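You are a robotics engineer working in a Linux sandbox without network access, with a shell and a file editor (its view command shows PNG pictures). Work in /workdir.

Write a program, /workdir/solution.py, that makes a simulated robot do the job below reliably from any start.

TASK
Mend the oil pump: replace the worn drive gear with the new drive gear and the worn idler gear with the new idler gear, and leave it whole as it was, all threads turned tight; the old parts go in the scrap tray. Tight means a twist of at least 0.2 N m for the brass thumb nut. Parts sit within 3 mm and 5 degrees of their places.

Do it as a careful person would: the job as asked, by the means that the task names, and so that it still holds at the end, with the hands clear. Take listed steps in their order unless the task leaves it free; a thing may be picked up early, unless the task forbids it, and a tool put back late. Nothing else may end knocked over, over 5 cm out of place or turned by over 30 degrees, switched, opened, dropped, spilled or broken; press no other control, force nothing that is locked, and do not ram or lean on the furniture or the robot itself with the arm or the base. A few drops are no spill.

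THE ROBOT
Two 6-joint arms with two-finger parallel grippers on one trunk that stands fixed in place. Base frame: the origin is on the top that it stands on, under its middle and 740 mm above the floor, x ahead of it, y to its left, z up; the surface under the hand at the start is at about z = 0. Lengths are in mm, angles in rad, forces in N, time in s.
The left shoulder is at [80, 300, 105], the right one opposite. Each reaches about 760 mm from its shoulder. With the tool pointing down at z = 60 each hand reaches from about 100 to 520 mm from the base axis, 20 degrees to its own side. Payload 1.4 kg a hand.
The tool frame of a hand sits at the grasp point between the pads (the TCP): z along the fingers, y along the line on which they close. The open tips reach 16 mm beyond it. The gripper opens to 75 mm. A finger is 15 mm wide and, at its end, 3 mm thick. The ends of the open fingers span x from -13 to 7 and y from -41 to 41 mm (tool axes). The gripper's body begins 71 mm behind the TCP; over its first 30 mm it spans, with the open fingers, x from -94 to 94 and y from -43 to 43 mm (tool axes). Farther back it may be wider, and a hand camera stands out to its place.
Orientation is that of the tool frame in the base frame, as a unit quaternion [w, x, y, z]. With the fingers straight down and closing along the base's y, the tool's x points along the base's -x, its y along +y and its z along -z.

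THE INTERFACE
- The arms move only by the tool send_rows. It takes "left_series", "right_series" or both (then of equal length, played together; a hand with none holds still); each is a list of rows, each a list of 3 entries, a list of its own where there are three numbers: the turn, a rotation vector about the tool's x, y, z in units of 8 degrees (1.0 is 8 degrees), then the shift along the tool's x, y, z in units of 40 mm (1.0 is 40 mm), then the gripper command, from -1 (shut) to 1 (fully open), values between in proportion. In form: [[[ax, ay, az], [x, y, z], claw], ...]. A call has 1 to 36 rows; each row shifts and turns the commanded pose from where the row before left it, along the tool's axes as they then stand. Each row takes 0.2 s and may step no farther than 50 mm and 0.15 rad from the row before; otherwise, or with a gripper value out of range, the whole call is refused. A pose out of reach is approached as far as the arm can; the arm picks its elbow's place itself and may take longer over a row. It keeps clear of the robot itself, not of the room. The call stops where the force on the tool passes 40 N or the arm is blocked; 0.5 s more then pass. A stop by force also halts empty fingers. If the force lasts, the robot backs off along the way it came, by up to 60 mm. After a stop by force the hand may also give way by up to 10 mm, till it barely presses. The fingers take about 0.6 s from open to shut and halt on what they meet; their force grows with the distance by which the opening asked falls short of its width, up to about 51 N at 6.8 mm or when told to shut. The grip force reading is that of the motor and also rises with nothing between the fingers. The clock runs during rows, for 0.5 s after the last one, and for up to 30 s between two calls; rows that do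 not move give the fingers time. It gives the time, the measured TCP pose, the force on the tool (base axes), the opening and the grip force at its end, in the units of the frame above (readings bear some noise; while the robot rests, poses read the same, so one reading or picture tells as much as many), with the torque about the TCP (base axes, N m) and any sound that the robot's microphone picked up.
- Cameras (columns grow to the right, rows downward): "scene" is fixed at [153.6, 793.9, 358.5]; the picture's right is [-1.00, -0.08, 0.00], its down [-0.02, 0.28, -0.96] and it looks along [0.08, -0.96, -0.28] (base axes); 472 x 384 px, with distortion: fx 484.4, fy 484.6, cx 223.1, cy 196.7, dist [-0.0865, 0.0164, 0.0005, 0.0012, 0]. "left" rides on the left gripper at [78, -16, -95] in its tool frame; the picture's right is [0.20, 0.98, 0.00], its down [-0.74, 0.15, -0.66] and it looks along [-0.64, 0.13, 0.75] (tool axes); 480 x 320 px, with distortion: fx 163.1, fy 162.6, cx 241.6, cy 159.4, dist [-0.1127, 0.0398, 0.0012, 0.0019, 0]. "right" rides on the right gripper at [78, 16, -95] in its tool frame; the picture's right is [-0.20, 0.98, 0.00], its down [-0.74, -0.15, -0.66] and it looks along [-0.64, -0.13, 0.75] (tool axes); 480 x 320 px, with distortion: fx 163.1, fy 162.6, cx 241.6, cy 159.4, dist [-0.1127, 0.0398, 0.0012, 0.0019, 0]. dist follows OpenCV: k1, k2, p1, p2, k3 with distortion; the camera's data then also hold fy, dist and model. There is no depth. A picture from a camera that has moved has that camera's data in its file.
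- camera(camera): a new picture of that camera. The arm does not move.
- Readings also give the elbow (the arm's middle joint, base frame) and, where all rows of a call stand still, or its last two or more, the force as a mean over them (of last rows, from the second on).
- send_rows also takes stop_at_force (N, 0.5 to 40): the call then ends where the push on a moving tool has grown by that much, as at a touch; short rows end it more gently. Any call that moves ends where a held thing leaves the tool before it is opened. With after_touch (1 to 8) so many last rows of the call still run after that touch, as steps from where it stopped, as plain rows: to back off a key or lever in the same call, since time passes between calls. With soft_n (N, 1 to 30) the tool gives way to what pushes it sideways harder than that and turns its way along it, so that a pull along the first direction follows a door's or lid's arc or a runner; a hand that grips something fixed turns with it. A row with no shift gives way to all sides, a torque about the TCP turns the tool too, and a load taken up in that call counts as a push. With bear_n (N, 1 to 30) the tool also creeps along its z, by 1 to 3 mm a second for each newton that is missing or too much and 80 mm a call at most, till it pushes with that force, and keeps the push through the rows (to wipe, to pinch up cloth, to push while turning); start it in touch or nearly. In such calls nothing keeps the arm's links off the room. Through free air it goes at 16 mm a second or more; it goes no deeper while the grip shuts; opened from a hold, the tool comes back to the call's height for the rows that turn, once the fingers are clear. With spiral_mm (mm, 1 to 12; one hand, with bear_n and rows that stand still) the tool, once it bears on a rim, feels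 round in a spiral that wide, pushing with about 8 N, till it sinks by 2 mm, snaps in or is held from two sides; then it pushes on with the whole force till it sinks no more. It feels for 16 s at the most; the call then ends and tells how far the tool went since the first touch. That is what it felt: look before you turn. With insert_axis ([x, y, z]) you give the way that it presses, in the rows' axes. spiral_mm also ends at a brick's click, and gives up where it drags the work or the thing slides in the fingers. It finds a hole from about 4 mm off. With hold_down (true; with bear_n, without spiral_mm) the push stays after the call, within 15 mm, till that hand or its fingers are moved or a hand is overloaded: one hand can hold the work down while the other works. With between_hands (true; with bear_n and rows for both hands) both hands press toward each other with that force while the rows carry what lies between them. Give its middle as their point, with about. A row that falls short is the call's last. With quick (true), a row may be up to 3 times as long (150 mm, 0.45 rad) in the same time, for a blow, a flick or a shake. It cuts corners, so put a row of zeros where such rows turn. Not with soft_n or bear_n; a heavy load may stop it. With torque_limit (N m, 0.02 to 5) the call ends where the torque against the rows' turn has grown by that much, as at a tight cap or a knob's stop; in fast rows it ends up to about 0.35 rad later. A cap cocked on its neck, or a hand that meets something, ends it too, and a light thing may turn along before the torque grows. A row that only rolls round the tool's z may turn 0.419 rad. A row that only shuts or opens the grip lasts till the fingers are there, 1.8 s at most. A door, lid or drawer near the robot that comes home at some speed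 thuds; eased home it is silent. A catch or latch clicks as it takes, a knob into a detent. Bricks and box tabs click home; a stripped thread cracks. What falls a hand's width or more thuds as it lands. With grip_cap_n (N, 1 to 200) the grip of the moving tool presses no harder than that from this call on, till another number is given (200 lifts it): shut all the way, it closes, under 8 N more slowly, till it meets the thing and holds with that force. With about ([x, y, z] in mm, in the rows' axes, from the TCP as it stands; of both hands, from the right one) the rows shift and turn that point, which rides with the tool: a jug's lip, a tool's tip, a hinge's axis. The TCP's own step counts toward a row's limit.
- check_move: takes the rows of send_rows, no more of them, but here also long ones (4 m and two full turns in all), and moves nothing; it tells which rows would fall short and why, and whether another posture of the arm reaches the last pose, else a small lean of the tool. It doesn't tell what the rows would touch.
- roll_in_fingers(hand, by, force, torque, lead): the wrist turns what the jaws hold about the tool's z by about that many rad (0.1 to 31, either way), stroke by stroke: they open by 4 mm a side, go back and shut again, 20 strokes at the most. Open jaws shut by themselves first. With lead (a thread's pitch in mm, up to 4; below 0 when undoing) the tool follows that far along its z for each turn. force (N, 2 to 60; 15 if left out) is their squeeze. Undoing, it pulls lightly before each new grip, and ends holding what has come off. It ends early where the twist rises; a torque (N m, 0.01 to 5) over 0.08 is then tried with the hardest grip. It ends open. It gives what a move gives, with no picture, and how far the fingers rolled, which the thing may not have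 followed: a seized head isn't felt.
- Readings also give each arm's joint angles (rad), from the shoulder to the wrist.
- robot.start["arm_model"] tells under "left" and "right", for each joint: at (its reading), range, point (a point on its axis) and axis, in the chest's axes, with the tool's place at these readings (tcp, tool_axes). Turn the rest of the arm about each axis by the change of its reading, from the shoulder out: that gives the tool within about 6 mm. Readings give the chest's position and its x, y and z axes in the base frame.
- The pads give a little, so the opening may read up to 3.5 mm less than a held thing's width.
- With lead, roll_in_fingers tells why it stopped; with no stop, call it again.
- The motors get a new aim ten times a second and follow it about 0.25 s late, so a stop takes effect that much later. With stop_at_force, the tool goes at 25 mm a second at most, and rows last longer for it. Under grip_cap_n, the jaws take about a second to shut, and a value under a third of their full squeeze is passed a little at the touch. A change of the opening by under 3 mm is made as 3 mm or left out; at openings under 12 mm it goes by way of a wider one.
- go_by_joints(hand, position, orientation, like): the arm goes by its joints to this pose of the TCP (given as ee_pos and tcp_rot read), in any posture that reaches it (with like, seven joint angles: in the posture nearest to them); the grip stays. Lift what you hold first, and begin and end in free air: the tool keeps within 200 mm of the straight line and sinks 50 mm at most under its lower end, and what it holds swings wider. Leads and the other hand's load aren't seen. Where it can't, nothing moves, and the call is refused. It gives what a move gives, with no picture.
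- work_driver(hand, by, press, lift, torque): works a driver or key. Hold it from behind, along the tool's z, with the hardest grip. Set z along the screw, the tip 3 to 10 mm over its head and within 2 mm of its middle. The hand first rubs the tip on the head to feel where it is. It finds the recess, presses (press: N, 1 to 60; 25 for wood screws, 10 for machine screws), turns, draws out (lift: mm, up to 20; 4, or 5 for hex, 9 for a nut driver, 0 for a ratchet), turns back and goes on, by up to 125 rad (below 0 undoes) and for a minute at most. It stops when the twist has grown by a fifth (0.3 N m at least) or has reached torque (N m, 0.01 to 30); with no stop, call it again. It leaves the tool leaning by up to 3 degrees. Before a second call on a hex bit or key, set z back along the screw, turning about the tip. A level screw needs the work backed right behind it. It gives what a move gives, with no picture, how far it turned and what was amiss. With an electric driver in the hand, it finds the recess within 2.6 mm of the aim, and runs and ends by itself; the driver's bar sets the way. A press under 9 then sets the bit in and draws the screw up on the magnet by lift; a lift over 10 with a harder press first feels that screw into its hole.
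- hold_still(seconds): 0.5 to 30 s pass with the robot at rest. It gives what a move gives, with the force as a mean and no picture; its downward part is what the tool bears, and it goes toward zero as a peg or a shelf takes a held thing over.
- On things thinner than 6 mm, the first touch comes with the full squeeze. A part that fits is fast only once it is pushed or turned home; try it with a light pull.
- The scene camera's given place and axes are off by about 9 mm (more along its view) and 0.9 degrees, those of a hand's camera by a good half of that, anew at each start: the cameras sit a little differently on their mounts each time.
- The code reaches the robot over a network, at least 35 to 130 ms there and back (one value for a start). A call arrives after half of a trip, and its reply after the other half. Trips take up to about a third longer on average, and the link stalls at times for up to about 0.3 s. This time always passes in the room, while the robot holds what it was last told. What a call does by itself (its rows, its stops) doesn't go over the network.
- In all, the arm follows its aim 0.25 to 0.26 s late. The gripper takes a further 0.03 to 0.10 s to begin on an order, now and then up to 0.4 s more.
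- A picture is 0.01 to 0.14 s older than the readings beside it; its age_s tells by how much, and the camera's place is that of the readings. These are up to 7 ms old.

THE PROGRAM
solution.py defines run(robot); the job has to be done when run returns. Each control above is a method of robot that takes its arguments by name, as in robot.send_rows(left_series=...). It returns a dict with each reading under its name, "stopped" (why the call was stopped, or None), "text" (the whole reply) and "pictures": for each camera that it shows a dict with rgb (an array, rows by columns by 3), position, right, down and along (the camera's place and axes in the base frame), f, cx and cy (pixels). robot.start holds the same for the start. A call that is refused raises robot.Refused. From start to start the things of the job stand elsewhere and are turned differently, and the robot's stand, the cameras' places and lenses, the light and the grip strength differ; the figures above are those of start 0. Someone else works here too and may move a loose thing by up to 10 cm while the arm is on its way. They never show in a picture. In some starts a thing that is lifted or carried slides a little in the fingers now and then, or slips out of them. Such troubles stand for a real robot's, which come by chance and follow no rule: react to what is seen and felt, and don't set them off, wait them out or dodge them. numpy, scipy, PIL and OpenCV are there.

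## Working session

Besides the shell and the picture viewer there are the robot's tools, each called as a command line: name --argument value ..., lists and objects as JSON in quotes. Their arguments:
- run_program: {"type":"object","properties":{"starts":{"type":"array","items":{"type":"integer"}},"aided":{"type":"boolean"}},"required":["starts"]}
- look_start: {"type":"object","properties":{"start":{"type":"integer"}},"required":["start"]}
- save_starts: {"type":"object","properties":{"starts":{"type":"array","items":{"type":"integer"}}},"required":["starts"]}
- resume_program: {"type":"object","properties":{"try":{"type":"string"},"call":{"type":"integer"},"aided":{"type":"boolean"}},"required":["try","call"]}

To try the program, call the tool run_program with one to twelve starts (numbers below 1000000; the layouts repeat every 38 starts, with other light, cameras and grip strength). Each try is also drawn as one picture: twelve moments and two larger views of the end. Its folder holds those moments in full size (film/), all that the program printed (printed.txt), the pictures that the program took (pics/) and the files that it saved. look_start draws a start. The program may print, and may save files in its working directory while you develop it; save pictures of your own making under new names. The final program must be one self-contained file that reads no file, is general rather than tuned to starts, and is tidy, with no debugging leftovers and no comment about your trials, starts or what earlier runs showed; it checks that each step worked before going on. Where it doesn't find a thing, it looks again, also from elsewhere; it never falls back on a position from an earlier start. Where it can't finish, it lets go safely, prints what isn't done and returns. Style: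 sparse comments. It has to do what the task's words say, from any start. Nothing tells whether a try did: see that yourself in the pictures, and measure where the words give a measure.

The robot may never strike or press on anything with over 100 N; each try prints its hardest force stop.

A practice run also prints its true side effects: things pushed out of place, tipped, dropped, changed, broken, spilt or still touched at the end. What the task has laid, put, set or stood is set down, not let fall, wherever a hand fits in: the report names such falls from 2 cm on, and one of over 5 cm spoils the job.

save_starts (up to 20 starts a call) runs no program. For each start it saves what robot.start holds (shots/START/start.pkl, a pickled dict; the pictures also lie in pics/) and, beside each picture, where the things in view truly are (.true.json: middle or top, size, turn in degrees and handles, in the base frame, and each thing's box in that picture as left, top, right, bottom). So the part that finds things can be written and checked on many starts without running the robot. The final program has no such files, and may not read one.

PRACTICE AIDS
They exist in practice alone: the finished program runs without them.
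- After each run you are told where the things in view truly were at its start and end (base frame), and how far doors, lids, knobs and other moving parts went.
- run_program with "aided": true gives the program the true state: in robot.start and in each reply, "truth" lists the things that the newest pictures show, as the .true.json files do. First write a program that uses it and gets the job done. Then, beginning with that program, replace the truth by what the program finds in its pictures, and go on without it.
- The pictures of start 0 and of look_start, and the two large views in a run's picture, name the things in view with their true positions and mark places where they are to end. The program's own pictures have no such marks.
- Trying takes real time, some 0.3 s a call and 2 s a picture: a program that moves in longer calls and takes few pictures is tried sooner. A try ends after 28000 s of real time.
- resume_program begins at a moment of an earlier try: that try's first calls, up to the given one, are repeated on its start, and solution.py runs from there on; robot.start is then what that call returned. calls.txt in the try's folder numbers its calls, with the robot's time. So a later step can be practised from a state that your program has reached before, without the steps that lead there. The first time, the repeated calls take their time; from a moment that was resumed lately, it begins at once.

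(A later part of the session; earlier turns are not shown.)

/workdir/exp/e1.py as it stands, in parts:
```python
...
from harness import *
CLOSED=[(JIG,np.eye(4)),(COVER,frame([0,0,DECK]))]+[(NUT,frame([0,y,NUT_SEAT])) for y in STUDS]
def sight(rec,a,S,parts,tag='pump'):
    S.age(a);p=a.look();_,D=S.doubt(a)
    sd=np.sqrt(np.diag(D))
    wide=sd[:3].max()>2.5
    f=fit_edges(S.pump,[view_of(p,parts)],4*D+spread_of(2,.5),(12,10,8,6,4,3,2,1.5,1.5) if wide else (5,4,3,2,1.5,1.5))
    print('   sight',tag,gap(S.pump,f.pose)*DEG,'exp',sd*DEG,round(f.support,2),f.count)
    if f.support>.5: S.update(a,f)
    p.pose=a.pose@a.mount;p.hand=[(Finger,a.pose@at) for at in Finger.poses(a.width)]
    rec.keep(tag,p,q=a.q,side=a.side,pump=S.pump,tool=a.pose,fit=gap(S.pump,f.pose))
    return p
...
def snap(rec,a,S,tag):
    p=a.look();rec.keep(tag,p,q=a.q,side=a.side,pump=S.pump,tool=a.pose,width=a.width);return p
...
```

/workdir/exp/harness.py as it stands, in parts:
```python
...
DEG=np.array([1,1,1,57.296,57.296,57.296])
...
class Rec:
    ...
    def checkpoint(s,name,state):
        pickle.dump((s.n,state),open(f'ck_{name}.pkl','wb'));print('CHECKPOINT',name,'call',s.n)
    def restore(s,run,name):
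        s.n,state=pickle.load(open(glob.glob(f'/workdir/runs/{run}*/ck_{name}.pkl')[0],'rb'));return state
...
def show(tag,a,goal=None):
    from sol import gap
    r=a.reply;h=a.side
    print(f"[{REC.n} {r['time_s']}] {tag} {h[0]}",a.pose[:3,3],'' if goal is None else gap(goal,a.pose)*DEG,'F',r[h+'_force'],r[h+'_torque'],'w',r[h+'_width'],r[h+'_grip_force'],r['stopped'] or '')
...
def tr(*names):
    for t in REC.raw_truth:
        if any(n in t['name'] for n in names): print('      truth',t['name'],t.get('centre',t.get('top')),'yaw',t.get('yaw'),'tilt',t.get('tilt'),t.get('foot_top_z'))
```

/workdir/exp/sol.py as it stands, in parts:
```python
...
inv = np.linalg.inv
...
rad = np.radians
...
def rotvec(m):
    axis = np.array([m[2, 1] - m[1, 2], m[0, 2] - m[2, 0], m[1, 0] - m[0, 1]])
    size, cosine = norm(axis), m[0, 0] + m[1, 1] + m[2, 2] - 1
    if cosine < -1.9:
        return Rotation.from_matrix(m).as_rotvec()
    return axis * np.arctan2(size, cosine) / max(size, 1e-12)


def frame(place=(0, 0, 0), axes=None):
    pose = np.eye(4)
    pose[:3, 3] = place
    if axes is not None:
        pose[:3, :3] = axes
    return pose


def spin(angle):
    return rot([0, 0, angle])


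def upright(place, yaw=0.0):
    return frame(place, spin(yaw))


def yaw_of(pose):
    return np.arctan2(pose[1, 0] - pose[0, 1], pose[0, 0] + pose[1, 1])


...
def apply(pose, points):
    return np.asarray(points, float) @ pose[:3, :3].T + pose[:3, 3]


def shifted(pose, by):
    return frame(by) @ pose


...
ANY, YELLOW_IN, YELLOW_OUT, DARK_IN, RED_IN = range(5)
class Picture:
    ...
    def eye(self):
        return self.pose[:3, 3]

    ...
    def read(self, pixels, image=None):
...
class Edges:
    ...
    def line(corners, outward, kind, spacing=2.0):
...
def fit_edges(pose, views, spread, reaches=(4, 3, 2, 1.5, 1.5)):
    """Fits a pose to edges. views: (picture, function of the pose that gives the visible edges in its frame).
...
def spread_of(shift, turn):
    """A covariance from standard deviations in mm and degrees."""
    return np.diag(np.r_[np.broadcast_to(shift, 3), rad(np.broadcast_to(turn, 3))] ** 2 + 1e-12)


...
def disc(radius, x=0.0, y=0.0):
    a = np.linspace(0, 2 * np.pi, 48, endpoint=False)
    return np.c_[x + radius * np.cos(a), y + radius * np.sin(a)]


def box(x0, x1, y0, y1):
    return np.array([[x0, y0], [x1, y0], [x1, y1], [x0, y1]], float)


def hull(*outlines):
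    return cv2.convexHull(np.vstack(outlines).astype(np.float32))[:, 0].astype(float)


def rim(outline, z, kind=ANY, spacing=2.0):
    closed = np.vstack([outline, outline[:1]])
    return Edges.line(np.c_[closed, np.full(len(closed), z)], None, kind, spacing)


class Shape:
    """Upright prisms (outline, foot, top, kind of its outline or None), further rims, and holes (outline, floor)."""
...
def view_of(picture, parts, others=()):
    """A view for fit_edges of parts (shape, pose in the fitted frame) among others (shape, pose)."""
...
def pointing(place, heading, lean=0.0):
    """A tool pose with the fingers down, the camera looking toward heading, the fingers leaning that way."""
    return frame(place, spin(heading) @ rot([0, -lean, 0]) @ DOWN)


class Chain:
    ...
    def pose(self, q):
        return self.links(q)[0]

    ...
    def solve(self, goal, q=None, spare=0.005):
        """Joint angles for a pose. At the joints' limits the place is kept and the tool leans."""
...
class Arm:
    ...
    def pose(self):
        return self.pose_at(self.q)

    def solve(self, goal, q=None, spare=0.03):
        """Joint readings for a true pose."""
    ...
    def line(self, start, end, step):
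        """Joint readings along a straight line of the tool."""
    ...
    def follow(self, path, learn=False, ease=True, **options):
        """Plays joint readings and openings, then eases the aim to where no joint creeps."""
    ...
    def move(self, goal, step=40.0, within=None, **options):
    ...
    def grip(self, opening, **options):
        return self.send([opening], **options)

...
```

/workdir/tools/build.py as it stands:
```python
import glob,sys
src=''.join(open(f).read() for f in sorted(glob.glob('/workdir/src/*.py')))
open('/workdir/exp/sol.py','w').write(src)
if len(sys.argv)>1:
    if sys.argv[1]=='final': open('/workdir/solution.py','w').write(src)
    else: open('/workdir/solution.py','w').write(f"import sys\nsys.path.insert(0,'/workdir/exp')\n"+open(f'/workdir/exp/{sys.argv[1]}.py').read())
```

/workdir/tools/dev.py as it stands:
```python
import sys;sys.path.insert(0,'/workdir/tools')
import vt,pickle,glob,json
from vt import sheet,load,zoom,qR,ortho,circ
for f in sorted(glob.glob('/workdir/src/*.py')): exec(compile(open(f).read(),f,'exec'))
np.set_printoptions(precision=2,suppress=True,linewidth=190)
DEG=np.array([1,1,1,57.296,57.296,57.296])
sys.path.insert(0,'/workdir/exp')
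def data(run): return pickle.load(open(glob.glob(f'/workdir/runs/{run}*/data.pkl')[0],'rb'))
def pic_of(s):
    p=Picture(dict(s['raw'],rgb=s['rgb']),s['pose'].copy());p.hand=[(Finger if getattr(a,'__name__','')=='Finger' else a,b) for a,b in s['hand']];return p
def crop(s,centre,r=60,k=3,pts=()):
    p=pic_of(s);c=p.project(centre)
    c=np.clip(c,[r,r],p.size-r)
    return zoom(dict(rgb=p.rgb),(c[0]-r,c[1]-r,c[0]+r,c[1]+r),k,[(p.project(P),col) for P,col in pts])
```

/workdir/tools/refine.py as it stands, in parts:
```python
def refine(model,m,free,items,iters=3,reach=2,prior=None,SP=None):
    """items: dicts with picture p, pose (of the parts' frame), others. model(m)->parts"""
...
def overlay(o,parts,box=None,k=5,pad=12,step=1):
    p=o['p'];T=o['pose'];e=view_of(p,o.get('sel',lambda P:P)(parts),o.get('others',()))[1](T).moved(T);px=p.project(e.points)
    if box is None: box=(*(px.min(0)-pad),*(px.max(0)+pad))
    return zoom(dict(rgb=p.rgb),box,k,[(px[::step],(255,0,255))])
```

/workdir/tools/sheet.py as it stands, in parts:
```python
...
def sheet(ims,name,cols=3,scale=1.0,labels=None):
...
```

View /workdir/view/a.png

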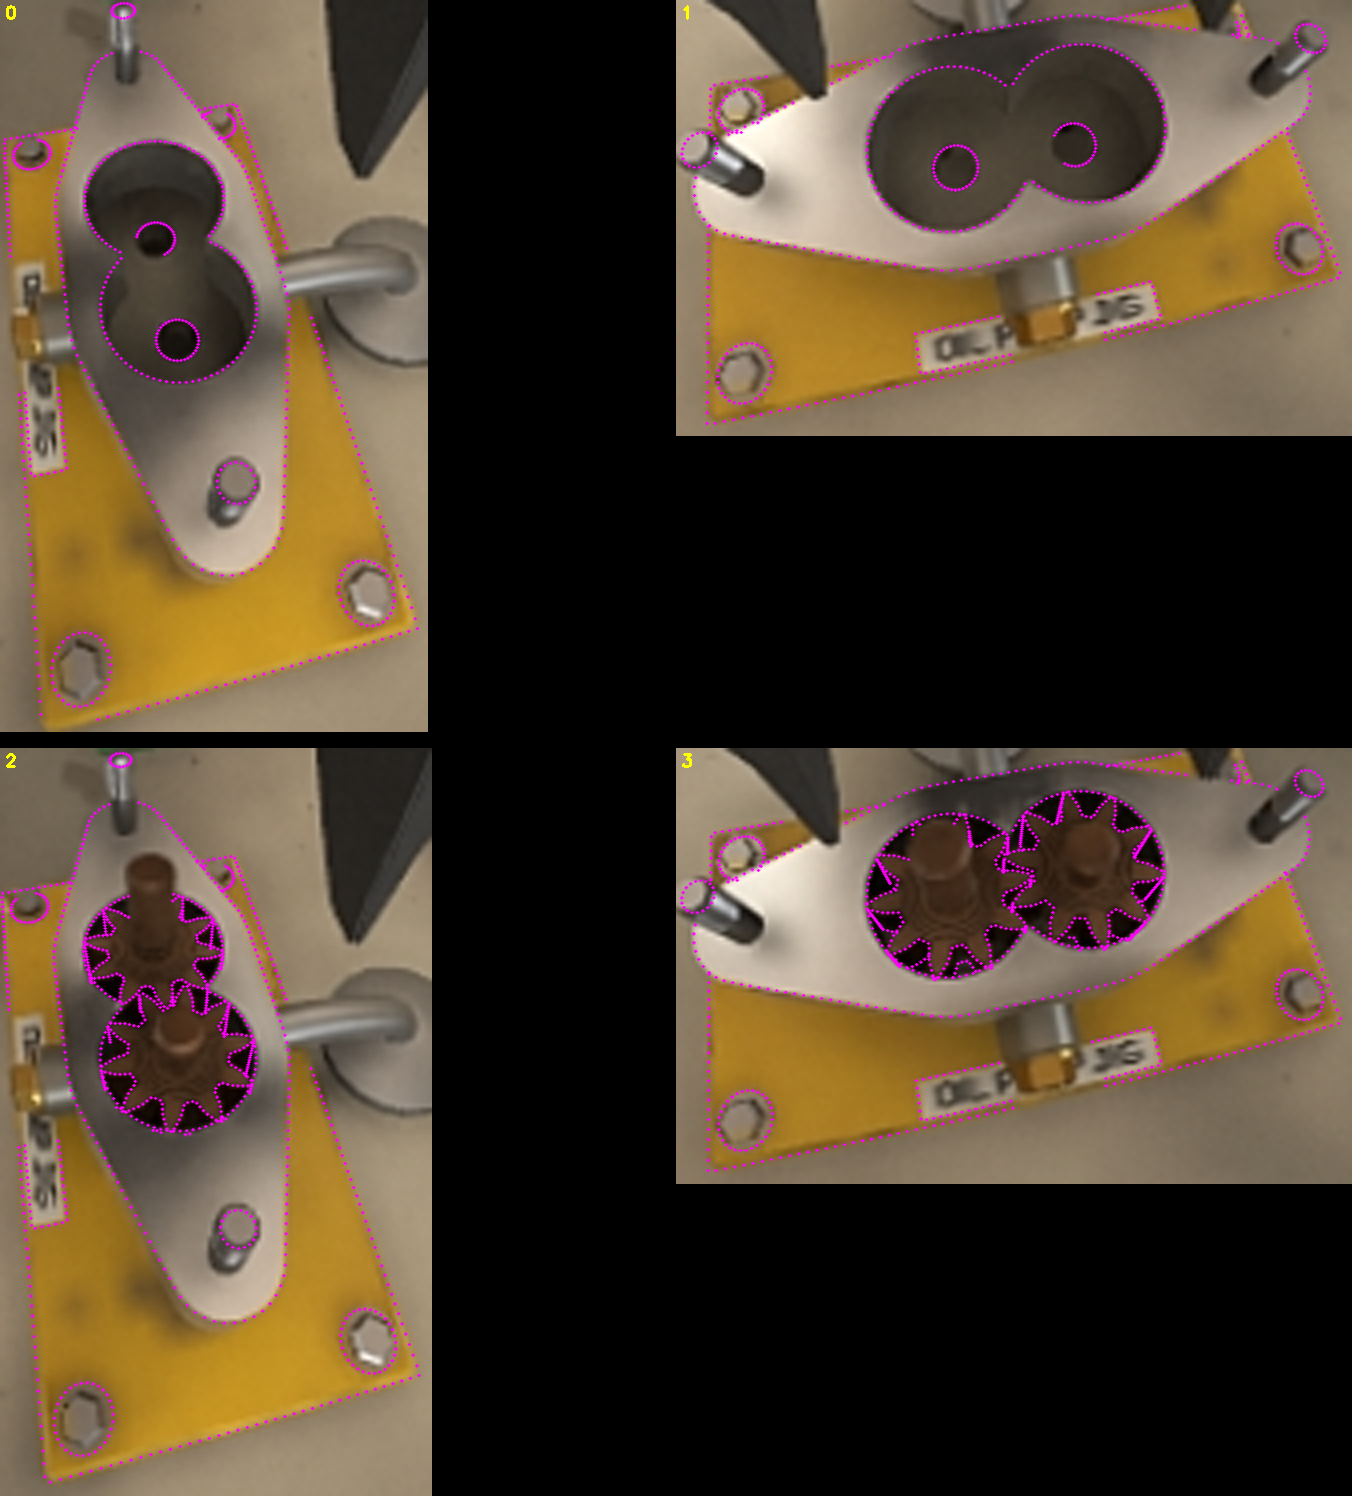

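View /workdir/view/b.png

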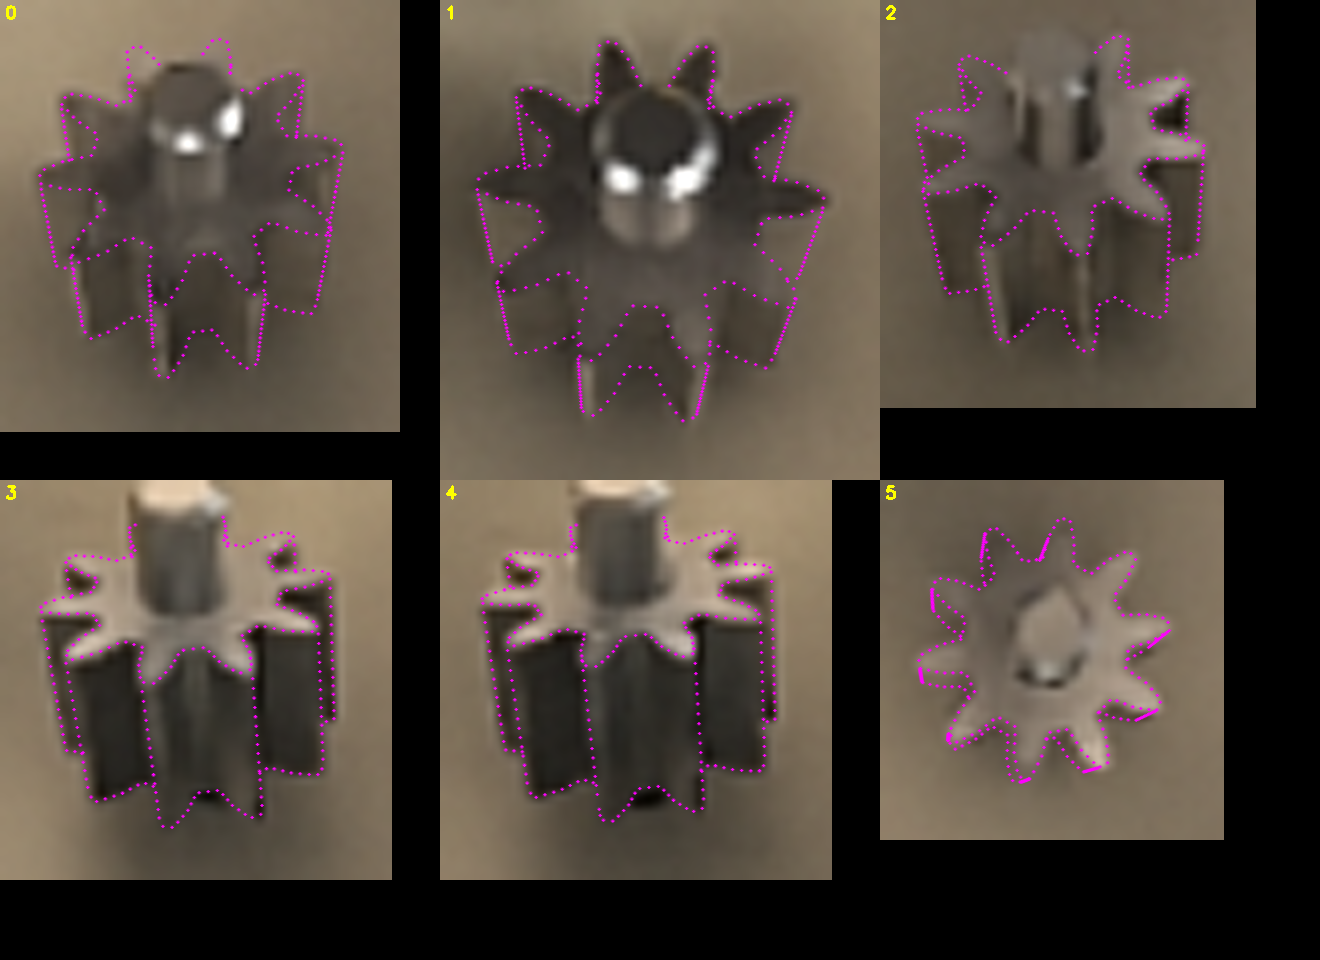

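```bash
cd /workdir && cat > /tmp/cm.py <<'EOF'
exec(open('/workdir/tools/dev.py').read());exec(open('tools/refine.py').read())
D=data('013')['shots'];E=data('012')['shots'];F=data('011')['shots']
def cover(m):
    body=hull(*(disc(27, 0, y) for y in BORES.values()), *(disc(12, 0, y) for y in STUDS))
    return Shape([(body,0,m['t'],ANY)]+[(disc(m['b1'],0,y),m['t'],m['h1'],ANY) for y in(16,-16)]+[(disc(m['b2'],0,y),m['t'],m['h2'],ANY) for y in STUDS],
       [rim(disc(m['pr'],0,-16),m['h1']+.4,YELLOW_IN,1),rim(disc(m['sh'],0,16),m['h1'],ANY,1)]+[rim(disc(m['st'],0,y),m['h2'],ANY,1) for y in STUDS])
m=dict(t=10.2,b1=12,h1=18,b2=10,h2=18,pr=7,sh=6.5,st=5)
items=[dict(p=pic_of(E[i]),pose=upright([180,20,0])) for i in(9,10,11,12,13,15,16)]+[dict(p=pic_of(s),pose=shifted(s['pump'],[0,0,69])) for s in F if s['tag']=='nonuts']
items+=[dict(p=pic_of(E[i]),pose=shifted(E[i]['pump'],[0,0,E[i]['tool'][2,3]-19.5])) for i in (7,8)]
items[0]['pose'][2,3]=23.5
mod=lambda m:[(cover(m),np.eye(4))]
for o in items:
    o['SP']=spread_of([4,4,1.5],[1,1,2])
    f=fit_edges(o['pose'],[view_of(o['p'],mod(m))],o['SP'],(5,4,3,2,1.5,1.5));o['pose']=f.pose;print(f.pose[:3,3],np.degrees(rotvec(f.pose[:3,:3])),f.support)
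m=refine(mod,m,list(m),items,4,2)
sheet([overlay(items[i],mod(m),k=4,pad=6) for i in(1,4,6,8,10,13)],'a',3)
EOF
python3 /tmp/cm.py
```

```text
[178.17  16.23  21.28] [-0.95 -0.22 -0.58] 0.6921652159744636
[180.16  21.14   1.18] [ 0.35 -0.62  0.01] 0.6448388563536377
[178.96  21.22   1.77] [ 0.41 -0.29  0.15] 0.6581994968241659
[179.12  21.21   1.83] [ 0.29 -0.38  0.17] 0.6476996630173674
[180.3   21.17   1.03] [ 0.2  -0.28  0.18] 0.7952995979905298
[180.93  21.15  -0.07] [ 0.27  0.09 -0.11] 0.8023862845518372
[181.81  20.89  -0.98] [0.09 0.15 0.16] 0.7902360238381569
[271.84 -99.66  69.19] [-0.05 -0.22 -0.16] 0.7969925914559078
[272.16 -99.66  68.71] [-0.03 -0.38 -0.01] 0.7431343718952712
[271.8  -99.82  69.14] [-0.2   0.21 -0.21] 0.7038270312530751
[271.85 -99.85  69.1 ] [-0.04  0.08  0.07] 0.6859701200927558
[ 271.88 -100.14   68.92] [ 0.02 -0.01 -0.2 ] 0.6937538463957303
[ 272.02 -101.67   98.47] [-0.47  0.39 -0.54] 0.6851961252964046
[ 272.41 -102.2   111.12] [-0.52  0.04 -0.52] 0.7227913022759449
0 0.426 support 0.72 {'t': 10.15, 'b1': 12.22, 'h1': 18.07, 'b2': 10.22, 'h2': 18.11, 'pr': 7.1, 'sh': 6.15, 'st': 4.62}
1 0.356 support 0.777 {'t': 10.16, 'b1': 12.32, 'h1': 18.13, 'b2': 10.39, 'h2': 18.19, 'pr': 7.13, 'sh': 6.09, 'st': 4.46}
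2 0.323 support 0.782 {'t': 10.17, 'b1': 12.36, 'h1': 18.19, 'b2': 10.46, 'h2': 18.22, 'pr': 7.14, 'sh': 6.07, 'st': 4.44}
3 0.32 support 0.782 {'t': 10.19, 'b1': 12.38, 'h1': 18.23, 'b2': 10.49, 'h2': 18.25, 'pr': 7.14, 'sh': 6.07, 'st': 4.43}
sd {'t': 0.22, 'b1': 0.03, 'h1': 0.23, 'b2': 0.03, 'h2': 0.23, 'pr': 0.04, 'sh': 0.05, 'st': 0.03}
```

View /workdir/view/a.png

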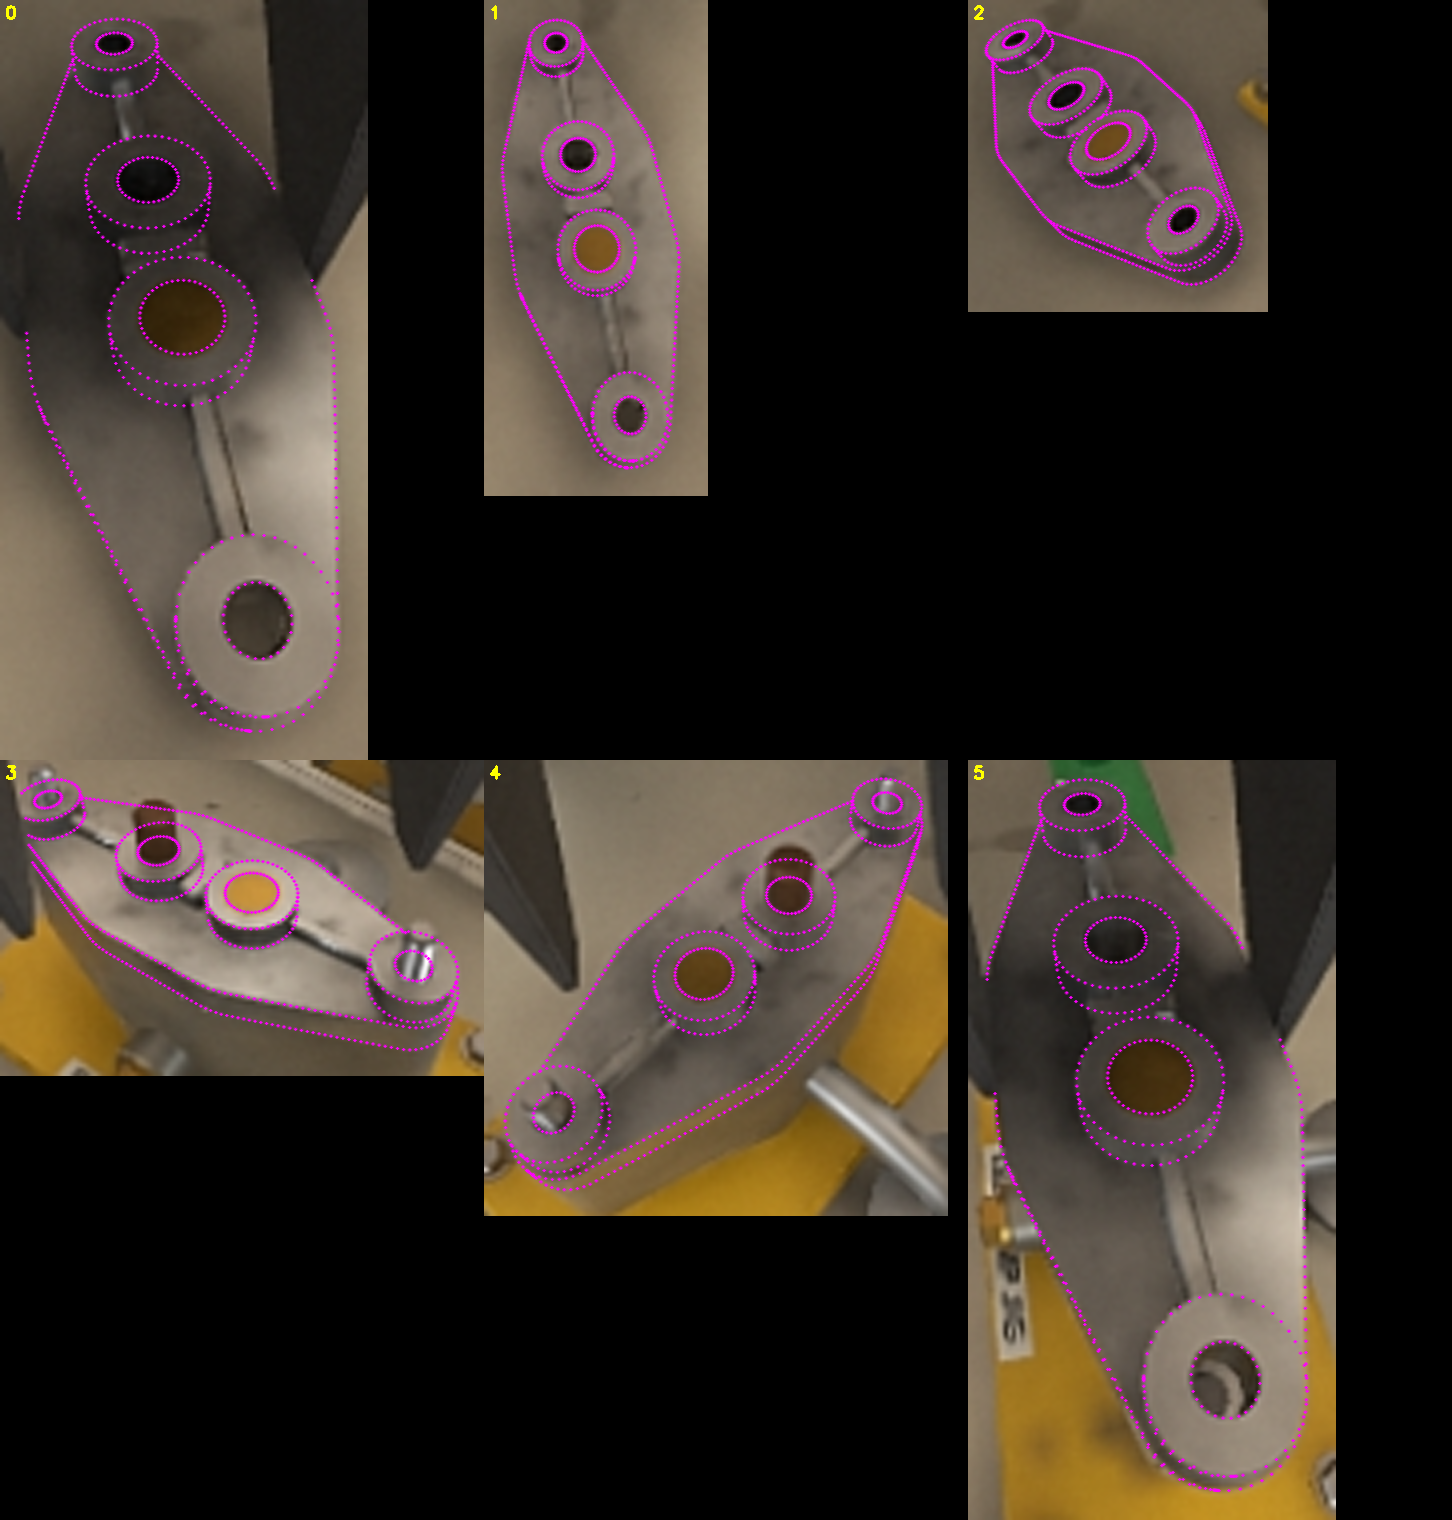

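```bash
cd /workdir && cat > src/e_parts.py <<'EOF'


# ---------------------------------------------------------------- the pump's parts

STUDS = (62.0, -62.0)
BORES = {"drive": 16.0, "idler": -16.0}
LENGTHS = {"drive": 68.0, "idler": 49.0}
GEAR_SEAT, DECK, NUT_SEAT, STUD_TOP = 35.0, 69.0, 87.2, 97.0
STUB, GEAR_FACE, TOOTH, PITCH = 10.0, 33.7, np.pi / 5, 1.25
BODY = hull(*(disc(27, 0, y) for y in BORES.values()), *(disc(12, 0, y) for y in STUDS))
BOLTS = [(x, y) for x in (-38.55, 38.55) for y in (-83.35, 83.35)]


def pocket_rim(y):
    edges = rim(disc(19.15, 0, y), DECK, DARK_IN, 1.5)
    return edges[edges.points[:, 1] / y > 0.03]


def gear_shape(length):
    flank = np.array([[12.05, 2.5], [15.5, 2.0], [18.8, 0.75]])
    tooth = np.vstack([flank * [1, -1], flank[::-1]])
    teeth = np.vstack([tooth @ spin(k * TOOTH)[:2, :2].T for k in range(10)])
    shaft = Shape([(disc(5.5), GEAR_FACE, length - 0.7, ANY)], spacing=1.2)
    return [(Shape([(teeth, STUB, GEAR_FACE, ANY), (disc(5.5), 0, STUB, None)], spacing=1.2), np.eye(4)),
            (shaft, np.eye(4))]


JIG = Shape([(box(-49.5, 49.5, -94.05, 94.05), 1.3, 7.9, YELLOW_IN), (BODY, 8, 44, None),
             (box(-50, 0, -10, 10), 20, 44, None), (box(0, 80, -6, 6), 15, 44, None), (disc(24, 75), 10, 16, None)]
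            + [(disc(5.5, *at), 8, 13, None) for at in BOLTS],
            [rim(box(-47.6, -37.05, -35.3, 35.3), 8.1, YELLOW_OUT)]
            + [rim(disc(7.47, *at), 9.15, YELLOW_OUT, 1.5) for at in BOLTS], spacing=2.5)
HOUSING = Shape([(BODY, 40, DECK, None)] + [(disc(4, 0, y), DECK, STUD_TOP, None) for y in STUDS],
                [rim(BODY, DECK)] + [pocket_rim(y) for y in BORES.values()],
                [(disc(19.2, 0, y), GEAR_SEAT + STUB) for y in BORES.values()])
PUMP = [(JIG, np.eye(4)), (HOUSING, np.eye(4))]
COVER = [(Shape([(BODY, 0, 10.2, ANY)] + [(disc(12.4, 0, y), 10.2, 18.2, ANY) for y in BORES.values()]
                + [(disc(10.5, 0, y), 10.2, 18.2, ANY) for y in STUDS],
                [rim(disc(7.1, 0, BORES["idler"]), 18.5, YELLOW_IN, 1), rim(disc(6.1, 0, BORES["drive"]), 18.2, ANY, 1)]
                + [rim(disc(4.45, 0, y), 18.2, ANY, 1) for y in STUDS], spacing=2.0), np.eye(4))]
NUT = [(Shape([(disc(13.55), 6.45, 16, YELLOW_IN), (disc(8), 0, 6.45, None)], [rim(disc(4.0), 16, DARK_IN, 1)],
              spacing=1.2), np.eye(4))]
GEARS = {kind: gear_shape(length) for kind, length in LENGTHS.items()}


def placed(parts, pose):
    return [(shape, pose @ inner) for shape, inner in parts]
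EOF
python3 - <<'EOF'
p='/workdir/exp/e1.py';s=open(p).read()
s=s.replace("CLOSED=[(JIG,np.eye(4)),(COVER,frame([0,0,DECK]))]+[(NUT,frame([0,y,NUT_SEAT])) for y in STUDS]","CLOSED=PUMP+placed(COVER,frame([0,0,DECK]))+[placed(NUT,frame([0,y,NUT_SEAT]))[0] for y in STUDS]")
s=s.replace("def sight(rec,a,S,parts,tag='pump'):","def sight(rec,a,S,parts,tag='pump',held=()):")
s=s.replace("view_of(p,parts)],4*D","view_of(p,parts,placed(held,a.pose))],4*D")
s+='''
def fit_gear(p,kind,guess,sp,others=(),phase=False):
    best=None
    for ph in (np.arange(6)*TOOTH/6 if phase else [0]):
        f=fit_edges(guess@upright([0,0,0],ph),[view_of(p,GEARS[kind],others)],sp,(5,4,3,2,1.5,1.5) if phase else (3,2,1.5,1.5))
        if best is None or f.support>best.support: best=f
    return best
def pick_gear(rec,a,S,kind,at,h,lean=0,yaw=0):
    "returns the gear in the tool frame"
    T=upright([*at,0],yaw);zg=53
    G=lambda z:pointing([*T[:2,3],z],h,lean)
    a.move(G(max(a.pose[2,3],100)));a.grip(50.);a.move(G(90))
    for z in (72,zg):
        p=snap(rec,a,S,'gear');f=fit_gear(p,kind,T,spread_of([4,4,1.5],[.3,.3,4]));T=f.pose
        print('   gear',T[:3,3],np.degrees(rotvec(T[:3,:3])),round(f.support,2))
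        a.move(G(z+T[2,3]),step=6,within=1)
    p=snap(rec,a,S,'gear');f=fit_gear(p,kind,T,spread_of([2,2,1],[.3,.3,2]));T=f.pose;print('   gear',T[:3,3],np.degrees(rotvec(T[:3,:3])),round(f.support,2))
    H=inv(a.pose)@T;print('   before',H[:3,3])
    a.grip(0.);show('grip',a)
    H=inv(a.pose)@T;H[1,3]=0
    a.move(shifted(a.pose,[0,0,20]),step=6)
    return in_hand(rec,a,S,kind,H)
def in_hand(rec,a,S,kind,H,p=None):
    p=p or snap(rec,a,S,'held');sp=np.eye(6);R=a.pose[:3,:3];K=np.kron(np.eye(2),R)
    f=fit_gear(p,kind,a.pose@H,K@spread_of([1.5,.5,.7],[.5,1,3])@K.T);H=inv(a.pose)@f.pose
    print('   in hand',H[:3,3],'tilt',np.degrees(f.pose[:2,2]),'yaw',np.degrees(yaw_of(f.pose)).round(1),'world',f.pose[:3,3],round(f.support,2),'sd',np.sqrt(np.diag(inv(f.information+1e-6*np.eye(6))))*DEG)
    return H
'''
open(p,'w').write(s)
EOF
cat > exp/x7.py <<'EOF'
from e1 import *
@guarded
def run(rec):
    arms,S=rec.restore('013','empty');a=arms['right']
    H=pick_gear(rec,a,S,'idler',[194,-235],.3,0,rad(-59));tr('new idler')
    a.move(shifted(a.pose,[0,0,70]))
    def at(y,z,h,d=(0,0)):
        T=pointing([0,0,0],h);g=T@H
        return upright(apply(S.pump,[d[0],y+d[1],z]),yaw_of(g))@inv(H)
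    def err(y): 
        g=inv(S.pump)@a.pose@H;return np.r_[apply(g,[0,0,STUB])-[0,y,DECK],np.degrees(g[:2,2])]
    a.move(at(16,85,.5));p=sight(rec,a,S,PUMP,'hover',placed(GEARS['idler'],H));H=in_hand(rec,a,S,'idler',H,p);tr('new idler')
    a.move(at(16,63,.5),step=6);p=sight(rec,a,S,PUMP,'hover',placed(GEARS['idler'],H));H=in_hand(rec,a,S,'idler',H,p);tr('new idler');print(err(16))
    rec.checkpoint('hover',(arms,S,H))
    for d in ((0,0),(0,0),(.7,0),(-.7,0),(0,.7),(1.5,0),(0,1.5)):
        a.move(at(16,61.5,.5,d),step=6,within=.5);print('TRY',d,err(16))
        a.follow(a.line(a.q,a.solve(at(16,52,.5,d),a.q),2),ease=False);show('down',a);print('     ',err(16))
        p=sight(rec,a,S,PUMP,'down',placed(GEARS['idler'],H));in_hand(rec,a,S,'idler',H,p);print('     ',err(16));tr('new idler')
        a.move(at(16,64,.5),step=5)
EOF
python3 tools/build.py x7
```

```text
(no output)
```

resume_program --try "013_start0" --call 323 --aided true

```text
start 0: the program ran to its end; ended at 710 s after 89 calls; force stops 0; side effects: none; picture: runs/014_start0/film.png
truly, at the start (base frame, mm): new drive gear middle [261.0, 268.0, 34.0], turned -5.0 degrees; new idler gear middle [192.0, -234.0, 25.0], turned -59.0 degrees; pump cover middle [270.0, -100.0, 79.0], turned -90.0 degrees; brass thumb nut middle [270.0, -38.0, 95.0], turned -90.0 degrees; brass thumb nut middle [270.0, -162.0, 95.0], turned -90.0 degrees; worn drive gear middle [270.0, -84.0, 69.0], turned -90.0 degrees; scrap tray middle [203.0, -424.0, 15.0], turned -101.0 degrees; leaflet middle [521.0, -12.0, 133.0], turned -102.0 degrees
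truly, at the end (base frame, mm): new drive gear middle [261.0, 268.0, 34.0], turned -5.0 degrees; new idler gear middle [191.0, -235.0, 25.0], turned -56.0 degrees; pump cover middle [180.0, 20.0, 9.0], turned -90.0 degrees; brass thumb nut middle [331.0, -320.0, 8.0], turned -91.0 degrees; brass thumb nut middle [326.0, -261.0, 8.0], turned -48.0 degrees; worn drive gear middle [233.0, -421.0, 38.0], turned -136.0 degrees; worn idler gear middle [174.0, -421.0, 29.0], turned -117.0 degrees; scrap tray top [203.0, -424.0, 4.0], turned -101.0 degrees; scrap tray middle [203.0, -424.0, 15.0], turned -101.0 degrees; leaflet middle [525.0, -15.0, 133.0], turned -101.0 degrees
0.92 397
   in hand [ 3.77  0.65 54.42] tilt [14.67  5.6 ] yaw -60.5 world [ 232.5  -190.61   17.96] 0.11 sd [2.48 1.45 6.74 2.14 3.2  2.4 ]
      [ -36.81 -106.18  -41.14   14.68    4.8 ]
      truth new idler gear [191.0, -235.0, 25.0] yaw -56.0 tilt 0 [0.0, 49.0]
TRY (-0.7, 0) [ -33.73 -103.8   -31.58   13.67    3.32]
[383 617.6] down r [ 261.2  -186.01   64.26]  F [-2.3, -6.6, -1.2] [0.16, 0.03, -0.02] w 0.0 38.6 
      [ -35.48 -108.08  -41.59   14.19    5.96]
   sight down [-0.28  0.12  0.15 -0.03  0.03 -0.02] exp [0.33 0.31 0.26 0.09 0.1  0.09] 0.94 399
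   in hand [ 3.73  0.28 54.31] tilt [14.48  6.15] yaw -58.2 world [ 233.57 -193.17   17.32] 0.08 sd [1.5  3.31 6.96 5.36 2.33 3.36]
      [ -36.02 -108.23  -41.83   14.27    6.03]
      truth new idler gear [191.0, -235.0, 25.0] yaw -56.0 tilt 0 [0.0, 49.0]
TRY (0, 0.7) [ -21.2  -100.21  -40.09   11.18    2.99]
[392 646.3] down r [ 262.4  -187.2    61.94]  F [-1.1, -7.6, -0.8] [0.29, -0.02, -0.11] w 0.0 38.8 
      [ -34.15 -110.12  -43.85   14.      7.01]
   sight down [-0.41  0.43  0.39  0.02  0.02 -0.01] exp [0.32 0.3  0.26 0.09 0.09 0.09] 0.92 408
   in hand [ 3.57  0.25 54.31] tilt [14.29  7.24] yaw -58.6 world [ 235.15 -195.26   15.1 ] 0.08 sd [1.56 2.46 5.3  3.9  2.2  3.57]
      [ -34.65 -110.23  -43.98   14.08    6.97]
      truth new idler gear [191.0, -235.0, 25.0] yaw -56.0 tilt 0 [0.0, 49.0]
TRY (1.5, 0) [ -20.4  -100.42  -40.38   11.      3.04]
[401 675.0] down r [ 262.19 -188.94   59.95]  F [-1.9, -7.9, -0.5] [0.29, -0.03, -0.11] w 0.0 39.3 
      [ -34.49 -112.4   -45.68   14.15    7.72]
   sight down [-0.34  0.07  0.02  0.01 -0.01 -0.01] exp [0.28 0.27 0.23 0.08 0.08 0.08] 0.93 405
   in hand [ 3.9   0.32 54.32] tilt [14.49  7.69] yaw -57.4 world [ 234.51 -197.56   13.23] 0.11 sd [1.88 1.41 6.19 2.72 2.32 4.03]
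      [ -34.94 -112.38  -46.02   14.17    7.68]
      truth new idler gear [191.0, -235.0, 25.0] yaw -56.0 tilt 0 [0.0, 49.0]
TRY (0, 1.5) [ -23.96 -101.76  -39.32   11.52    4.05]
[410 703.9] down r [ 260.6  -189.54   61.9 ]  F [-1.2, -10.0, -0.7] [0.31, -0.01, -0.19] w 0.0 39.3 
      [ -36.1  -114.06  -43.47   14.26    8.99]
   sight down [ 0.14  0.31  0.23 -0.02 -0.02 -0.07] exp [0.34 0.31 0.26 0.08 0.09 0.09] 0.94 403
   in hand [ 4.24  0.32 54.37] tilt [14.4   9.24] yaw -58.1 world [ 232.65 -199.73   15.9 ] 0.09 sd [3.57 2.17 5.14 3.75 4.76 3.48]
      [ -36.49 -114.27  -43.5    14.39    9.  ]
      truth new idler gear [191.0, -235.0, 25.0] yaw -56.0 tilt 0 [0.0, 49.0]
```

```bash
cd /workdir; cut -c1-200 runs/014_start0/printed.txt
```

```text
   gear [ 192.76 -236.     -0.44] [ -0.    -0.   -58.92] 0.76
   gear [ 192.73 -236.08   -0.32] [  0.     0.05 -58.73] 0.74
   gear [ 192.66 -235.75   -0.87] [  0.04   0.03 -58.69] 0.82
   before [ 2.03  0.83 53.91]
[340 504.5] grip r [ 205.6  -235.19   51.75]  F [-1.2, 0.2, -0.6] [-0.02, -0.05, -0.04] w 0.0 38.7 
   in hand [ 3.14 -0.07 54.22] tilt [10.22  0.5 ] yaw -58.5 world [ 201.78 -235.18   25.32] 0.17 sd [1.29 1.22 5.33 2.17 2.39 2.03]
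      truth new idler gear [191.0, -235.0, 25.0] yaw -56.0 tilt 0 [0.0, 49.0]
   sight hover [-3.72 -1.05  0.1  -0.61  0.39  0.33] exp [1.17 0.87 0.77 0.2  0.22 0.21] 0.89 468
   in hand [ 3.4   0.08 54.27] tilt [19.36  1.33] yaw -61.1 world [ 218.67 -220.87   25.46] 0.1 sd [1.62 1.53 4.97 2.86 2.62 1.63]
      truth new idler gear [191.0, -235.0, 25.0] yaw -56.0 tilt 0 [0.0, 49.0]
   sight hover [-1.19 -2.99 -0.57 -0.63  0.1   0.13] exp [0.71 0.51 0.49 0.14 0.16 0.15] 0.88 371
   in hand [ 4.38  0.26 54.4 ] tilt [25.11  1.31] yaw -71.6 world [ 189.58 -248.48   22.4 ] 0.23 sd [1.56 0.86 4.09 1.37 1.74 0.98]
      truth new idler gear [191.0, -235.0, 25.0] yaw -56.0 tilt 0 [0.0, 49.0]
[ -77.56 -164.02  -37.61   25.11    1.29]
CHECKPOINT hover call 347
TRY (0, 0) [ -87.75 -173.28  -40.33   26.78    2.15]
[356 531.0] down r [ 268.92 -179.06   60.67]  F [-2.9, -1.9, -0.4] [0.01, 0.04, -0.07] w 0.0 39.0 
      [-26.33 -98.4  -46.44  12.15   1.57]
   sight down [-1.24  1.91  0.63  0.12  0.04  0.18] exp [0.83 0.68 0.56 0.14 0.18 0.17] 0.93 422
   in hand [ 4.66  0.44 54.49] tilt [12.15  2.03] yaw -57.0 world [ 242.41 -185.65   12.57] 0.17 sd [1.42 0.73 4.7  1.4  2.63 0.87]
      [ -26.54 -101.19  -46.72   12.31    1.93]
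      truth new idler gear [191.0, -235.0, 25.0] yaw -56.0 tilt 0 [0.0, 49.0]
TRY (0, 0) [ -31.   -101.8   -33.99   12.71    1.97]
[365 560.2] down r [ 260.69 -184.3    65.28]  F [-2.4, -4.5, 0.0] [0.09, -0.07, -0.04] w 0.0 39.2 
      [ -36.12 -105.08  -40.63   14.41    4.33]
   sight down [-0.53  0.35  0.18 -0.12  0.13 -0.07] exp [0.46 0.42 0.35 0.11 0.12 0.12] 0.93 399
   in hand [ 4.25  0.48 54.43] tilt [14.12  4.69] yaw -59.5 world [ 233.11 -189.81   18.51] 0.12 sd [1.75 1.82 6.71 2.94 2.38 2.59]
      [ -35.92 -105.17  -40.76   14.33    4.32]
      truth new idler gear [191.0, -235.0, 25.0] yaw -56.0 tilt 0 [0.0, 49.0]
TRY (0.7, 0) [ -31.44 -102.18  -31.49   13.23    2.24]
[374 588.9] down r [ 260.45 -185.16   64.67]  F [-3.4, -5.4, -0.3] [0.22, -0.01, -0.12] w 0.0 38.7 
      [ -36.63 -106.36  -41.05   14.74    4.84]
   sight down [-0.48 -0.1  -0.04 -0.08  0.08 -0.05] exp [0.28 0.29 0.25 0.09 0.09 0.09] 0.92 397
   in hand [ 3.77  0.65 54.42] tilt [14.67  5.6 ] yaw -60.5 world [ 232.5  -190.61   17.96] 0.11 sd [2.48 1.45 6.74 2.14 3.2  2.4 ]
      [ -36.81 -106.18  -41.14   14.68    4.8 ]
      truth new idler gear [191.0, -235.0, 25.0] yaw -56.0 tilt 0 [0.0, 49.0]
TRY (-0.7, 0) [ -33.73 -103.8   -31.58   13.67    3.32]
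[383 617.6] down r [ 261.2  -186.01   64.26]  F [-2.3, -6.6, -1.2] [0.16, 0.03, -0.02] w 0.0 38.6 
      [ -35.48 -108.08  -41.59   14.19    5.96]
   sight down [-0.28  0.12  0.15 -0.03  0.03 -0.02] exp [0.33 0.31 0.26 0.09 0.1  0.09] 0.94 399
   in hand [ 3.73  0.28 54.31] tilt [14.48  6.15] yaw -58.2 world [ 233.57 -193.17   17.32] 0.08 sd [1.5  3.31 6.96 5.36 2.33 3.36]
      [ -36.02 -108.23  -41.83   14.27    6.03]
      truth new idler gear [191.0, -235.0, 25.0] yaw -56.0 tilt 0 [0.0, 49.0]
TRY (0, 0.7) [ -21.2  -100.21  -40.09   11.18    2.99]
[392 646.3] down r [ 262.4  -187.2    61.94]  F [-1.1, -7.6, -0.8] [0.29, -0.02, -0.11] w 0.0 38.8 
      [ -34.15 -110.12  -43.85   14.      7.01]
   sight down [-0.41  0.43  0.39  0.02  0.02 -0.01] exp [0.32 0.3  0.26 0.09 0.09 0.09] 0.92 408
   in hand [ 3.57  0.25 54.31] tilt [14.29  7.24] yaw -58.6 world [ 235.15 -195.26   15.1 ] 0.08 sd [1.56 2.46 5.3  3.9  2.2  3.57]
      [ -34.65 -110.23  -43.98   14.08    6.97]
      truth new idler gear [191.0, -235.0, 25.0] yaw -56.0 tilt 0 [0.0, 49.0]
TRY (1.5, 0) [ -20.4  -100.42  -40.38   11.      3.04]
[401 675.0] down r [ 262.19 -188.94   59.95]  F [-1.9, -7.9, -0.5] [0.29, -0.03, -0.11] w 0.0 39.3 
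      [ -34.49 -112.4   -45.68   14.15    7.72]
   sight down [-0.34  0.07  0.02  0.01 -0.01 -0.01] exp [0.28 0.27 0.23 0.08 0.08 0.08] 0.93 405
   in hand [ 3.9   0.32 54.32] tilt [14.49  7.69] yaw -57.4 world [ 234.51 -197.56   13.23] 0.11 sd [1.88 1.41 6.19 2.72 2.32 4.03]
      [ -34.94 -112.38  -46.02   14.17    7.68]
      truth new idler gear [191.0, -235.0, 25.0] yaw -56.0 tilt 0 [0.0, 49.0]
TRY (0, 1.5) [ -23.96 -101.76  -39.32   11.52    4.05]
[410 703.9] down r [ 260.6  -189.54   61.9 ]  F [-1.2, -10.0, -0.7] [0.31, -0.01, -0.19] w 0.0 39.3 
      [ -36.1  -114.06  -43.47   14.26    8.99]
   sight down [ 0.14  0.31  0.23 -0.02 -0.02 -0.07] exp [0.34 0.31 0.26 0.08 0.09 0.09] 0.94 403
   in hand [ 4.24  0.32 54.37] tilt [14.4   9.24] yaw -58.1 world [ 232.65 -199.73   15.9 ] 0.09 sd [3.57 2.17 5.14 3.75 4.76 3.48]
      [ -36.49 -114.27  -43.5    14.39    9.  ]
      truth new idler gear [191.0, -235.0, 25.0] yaw -56.0 tilt 0 [0.0, 49.0]
```

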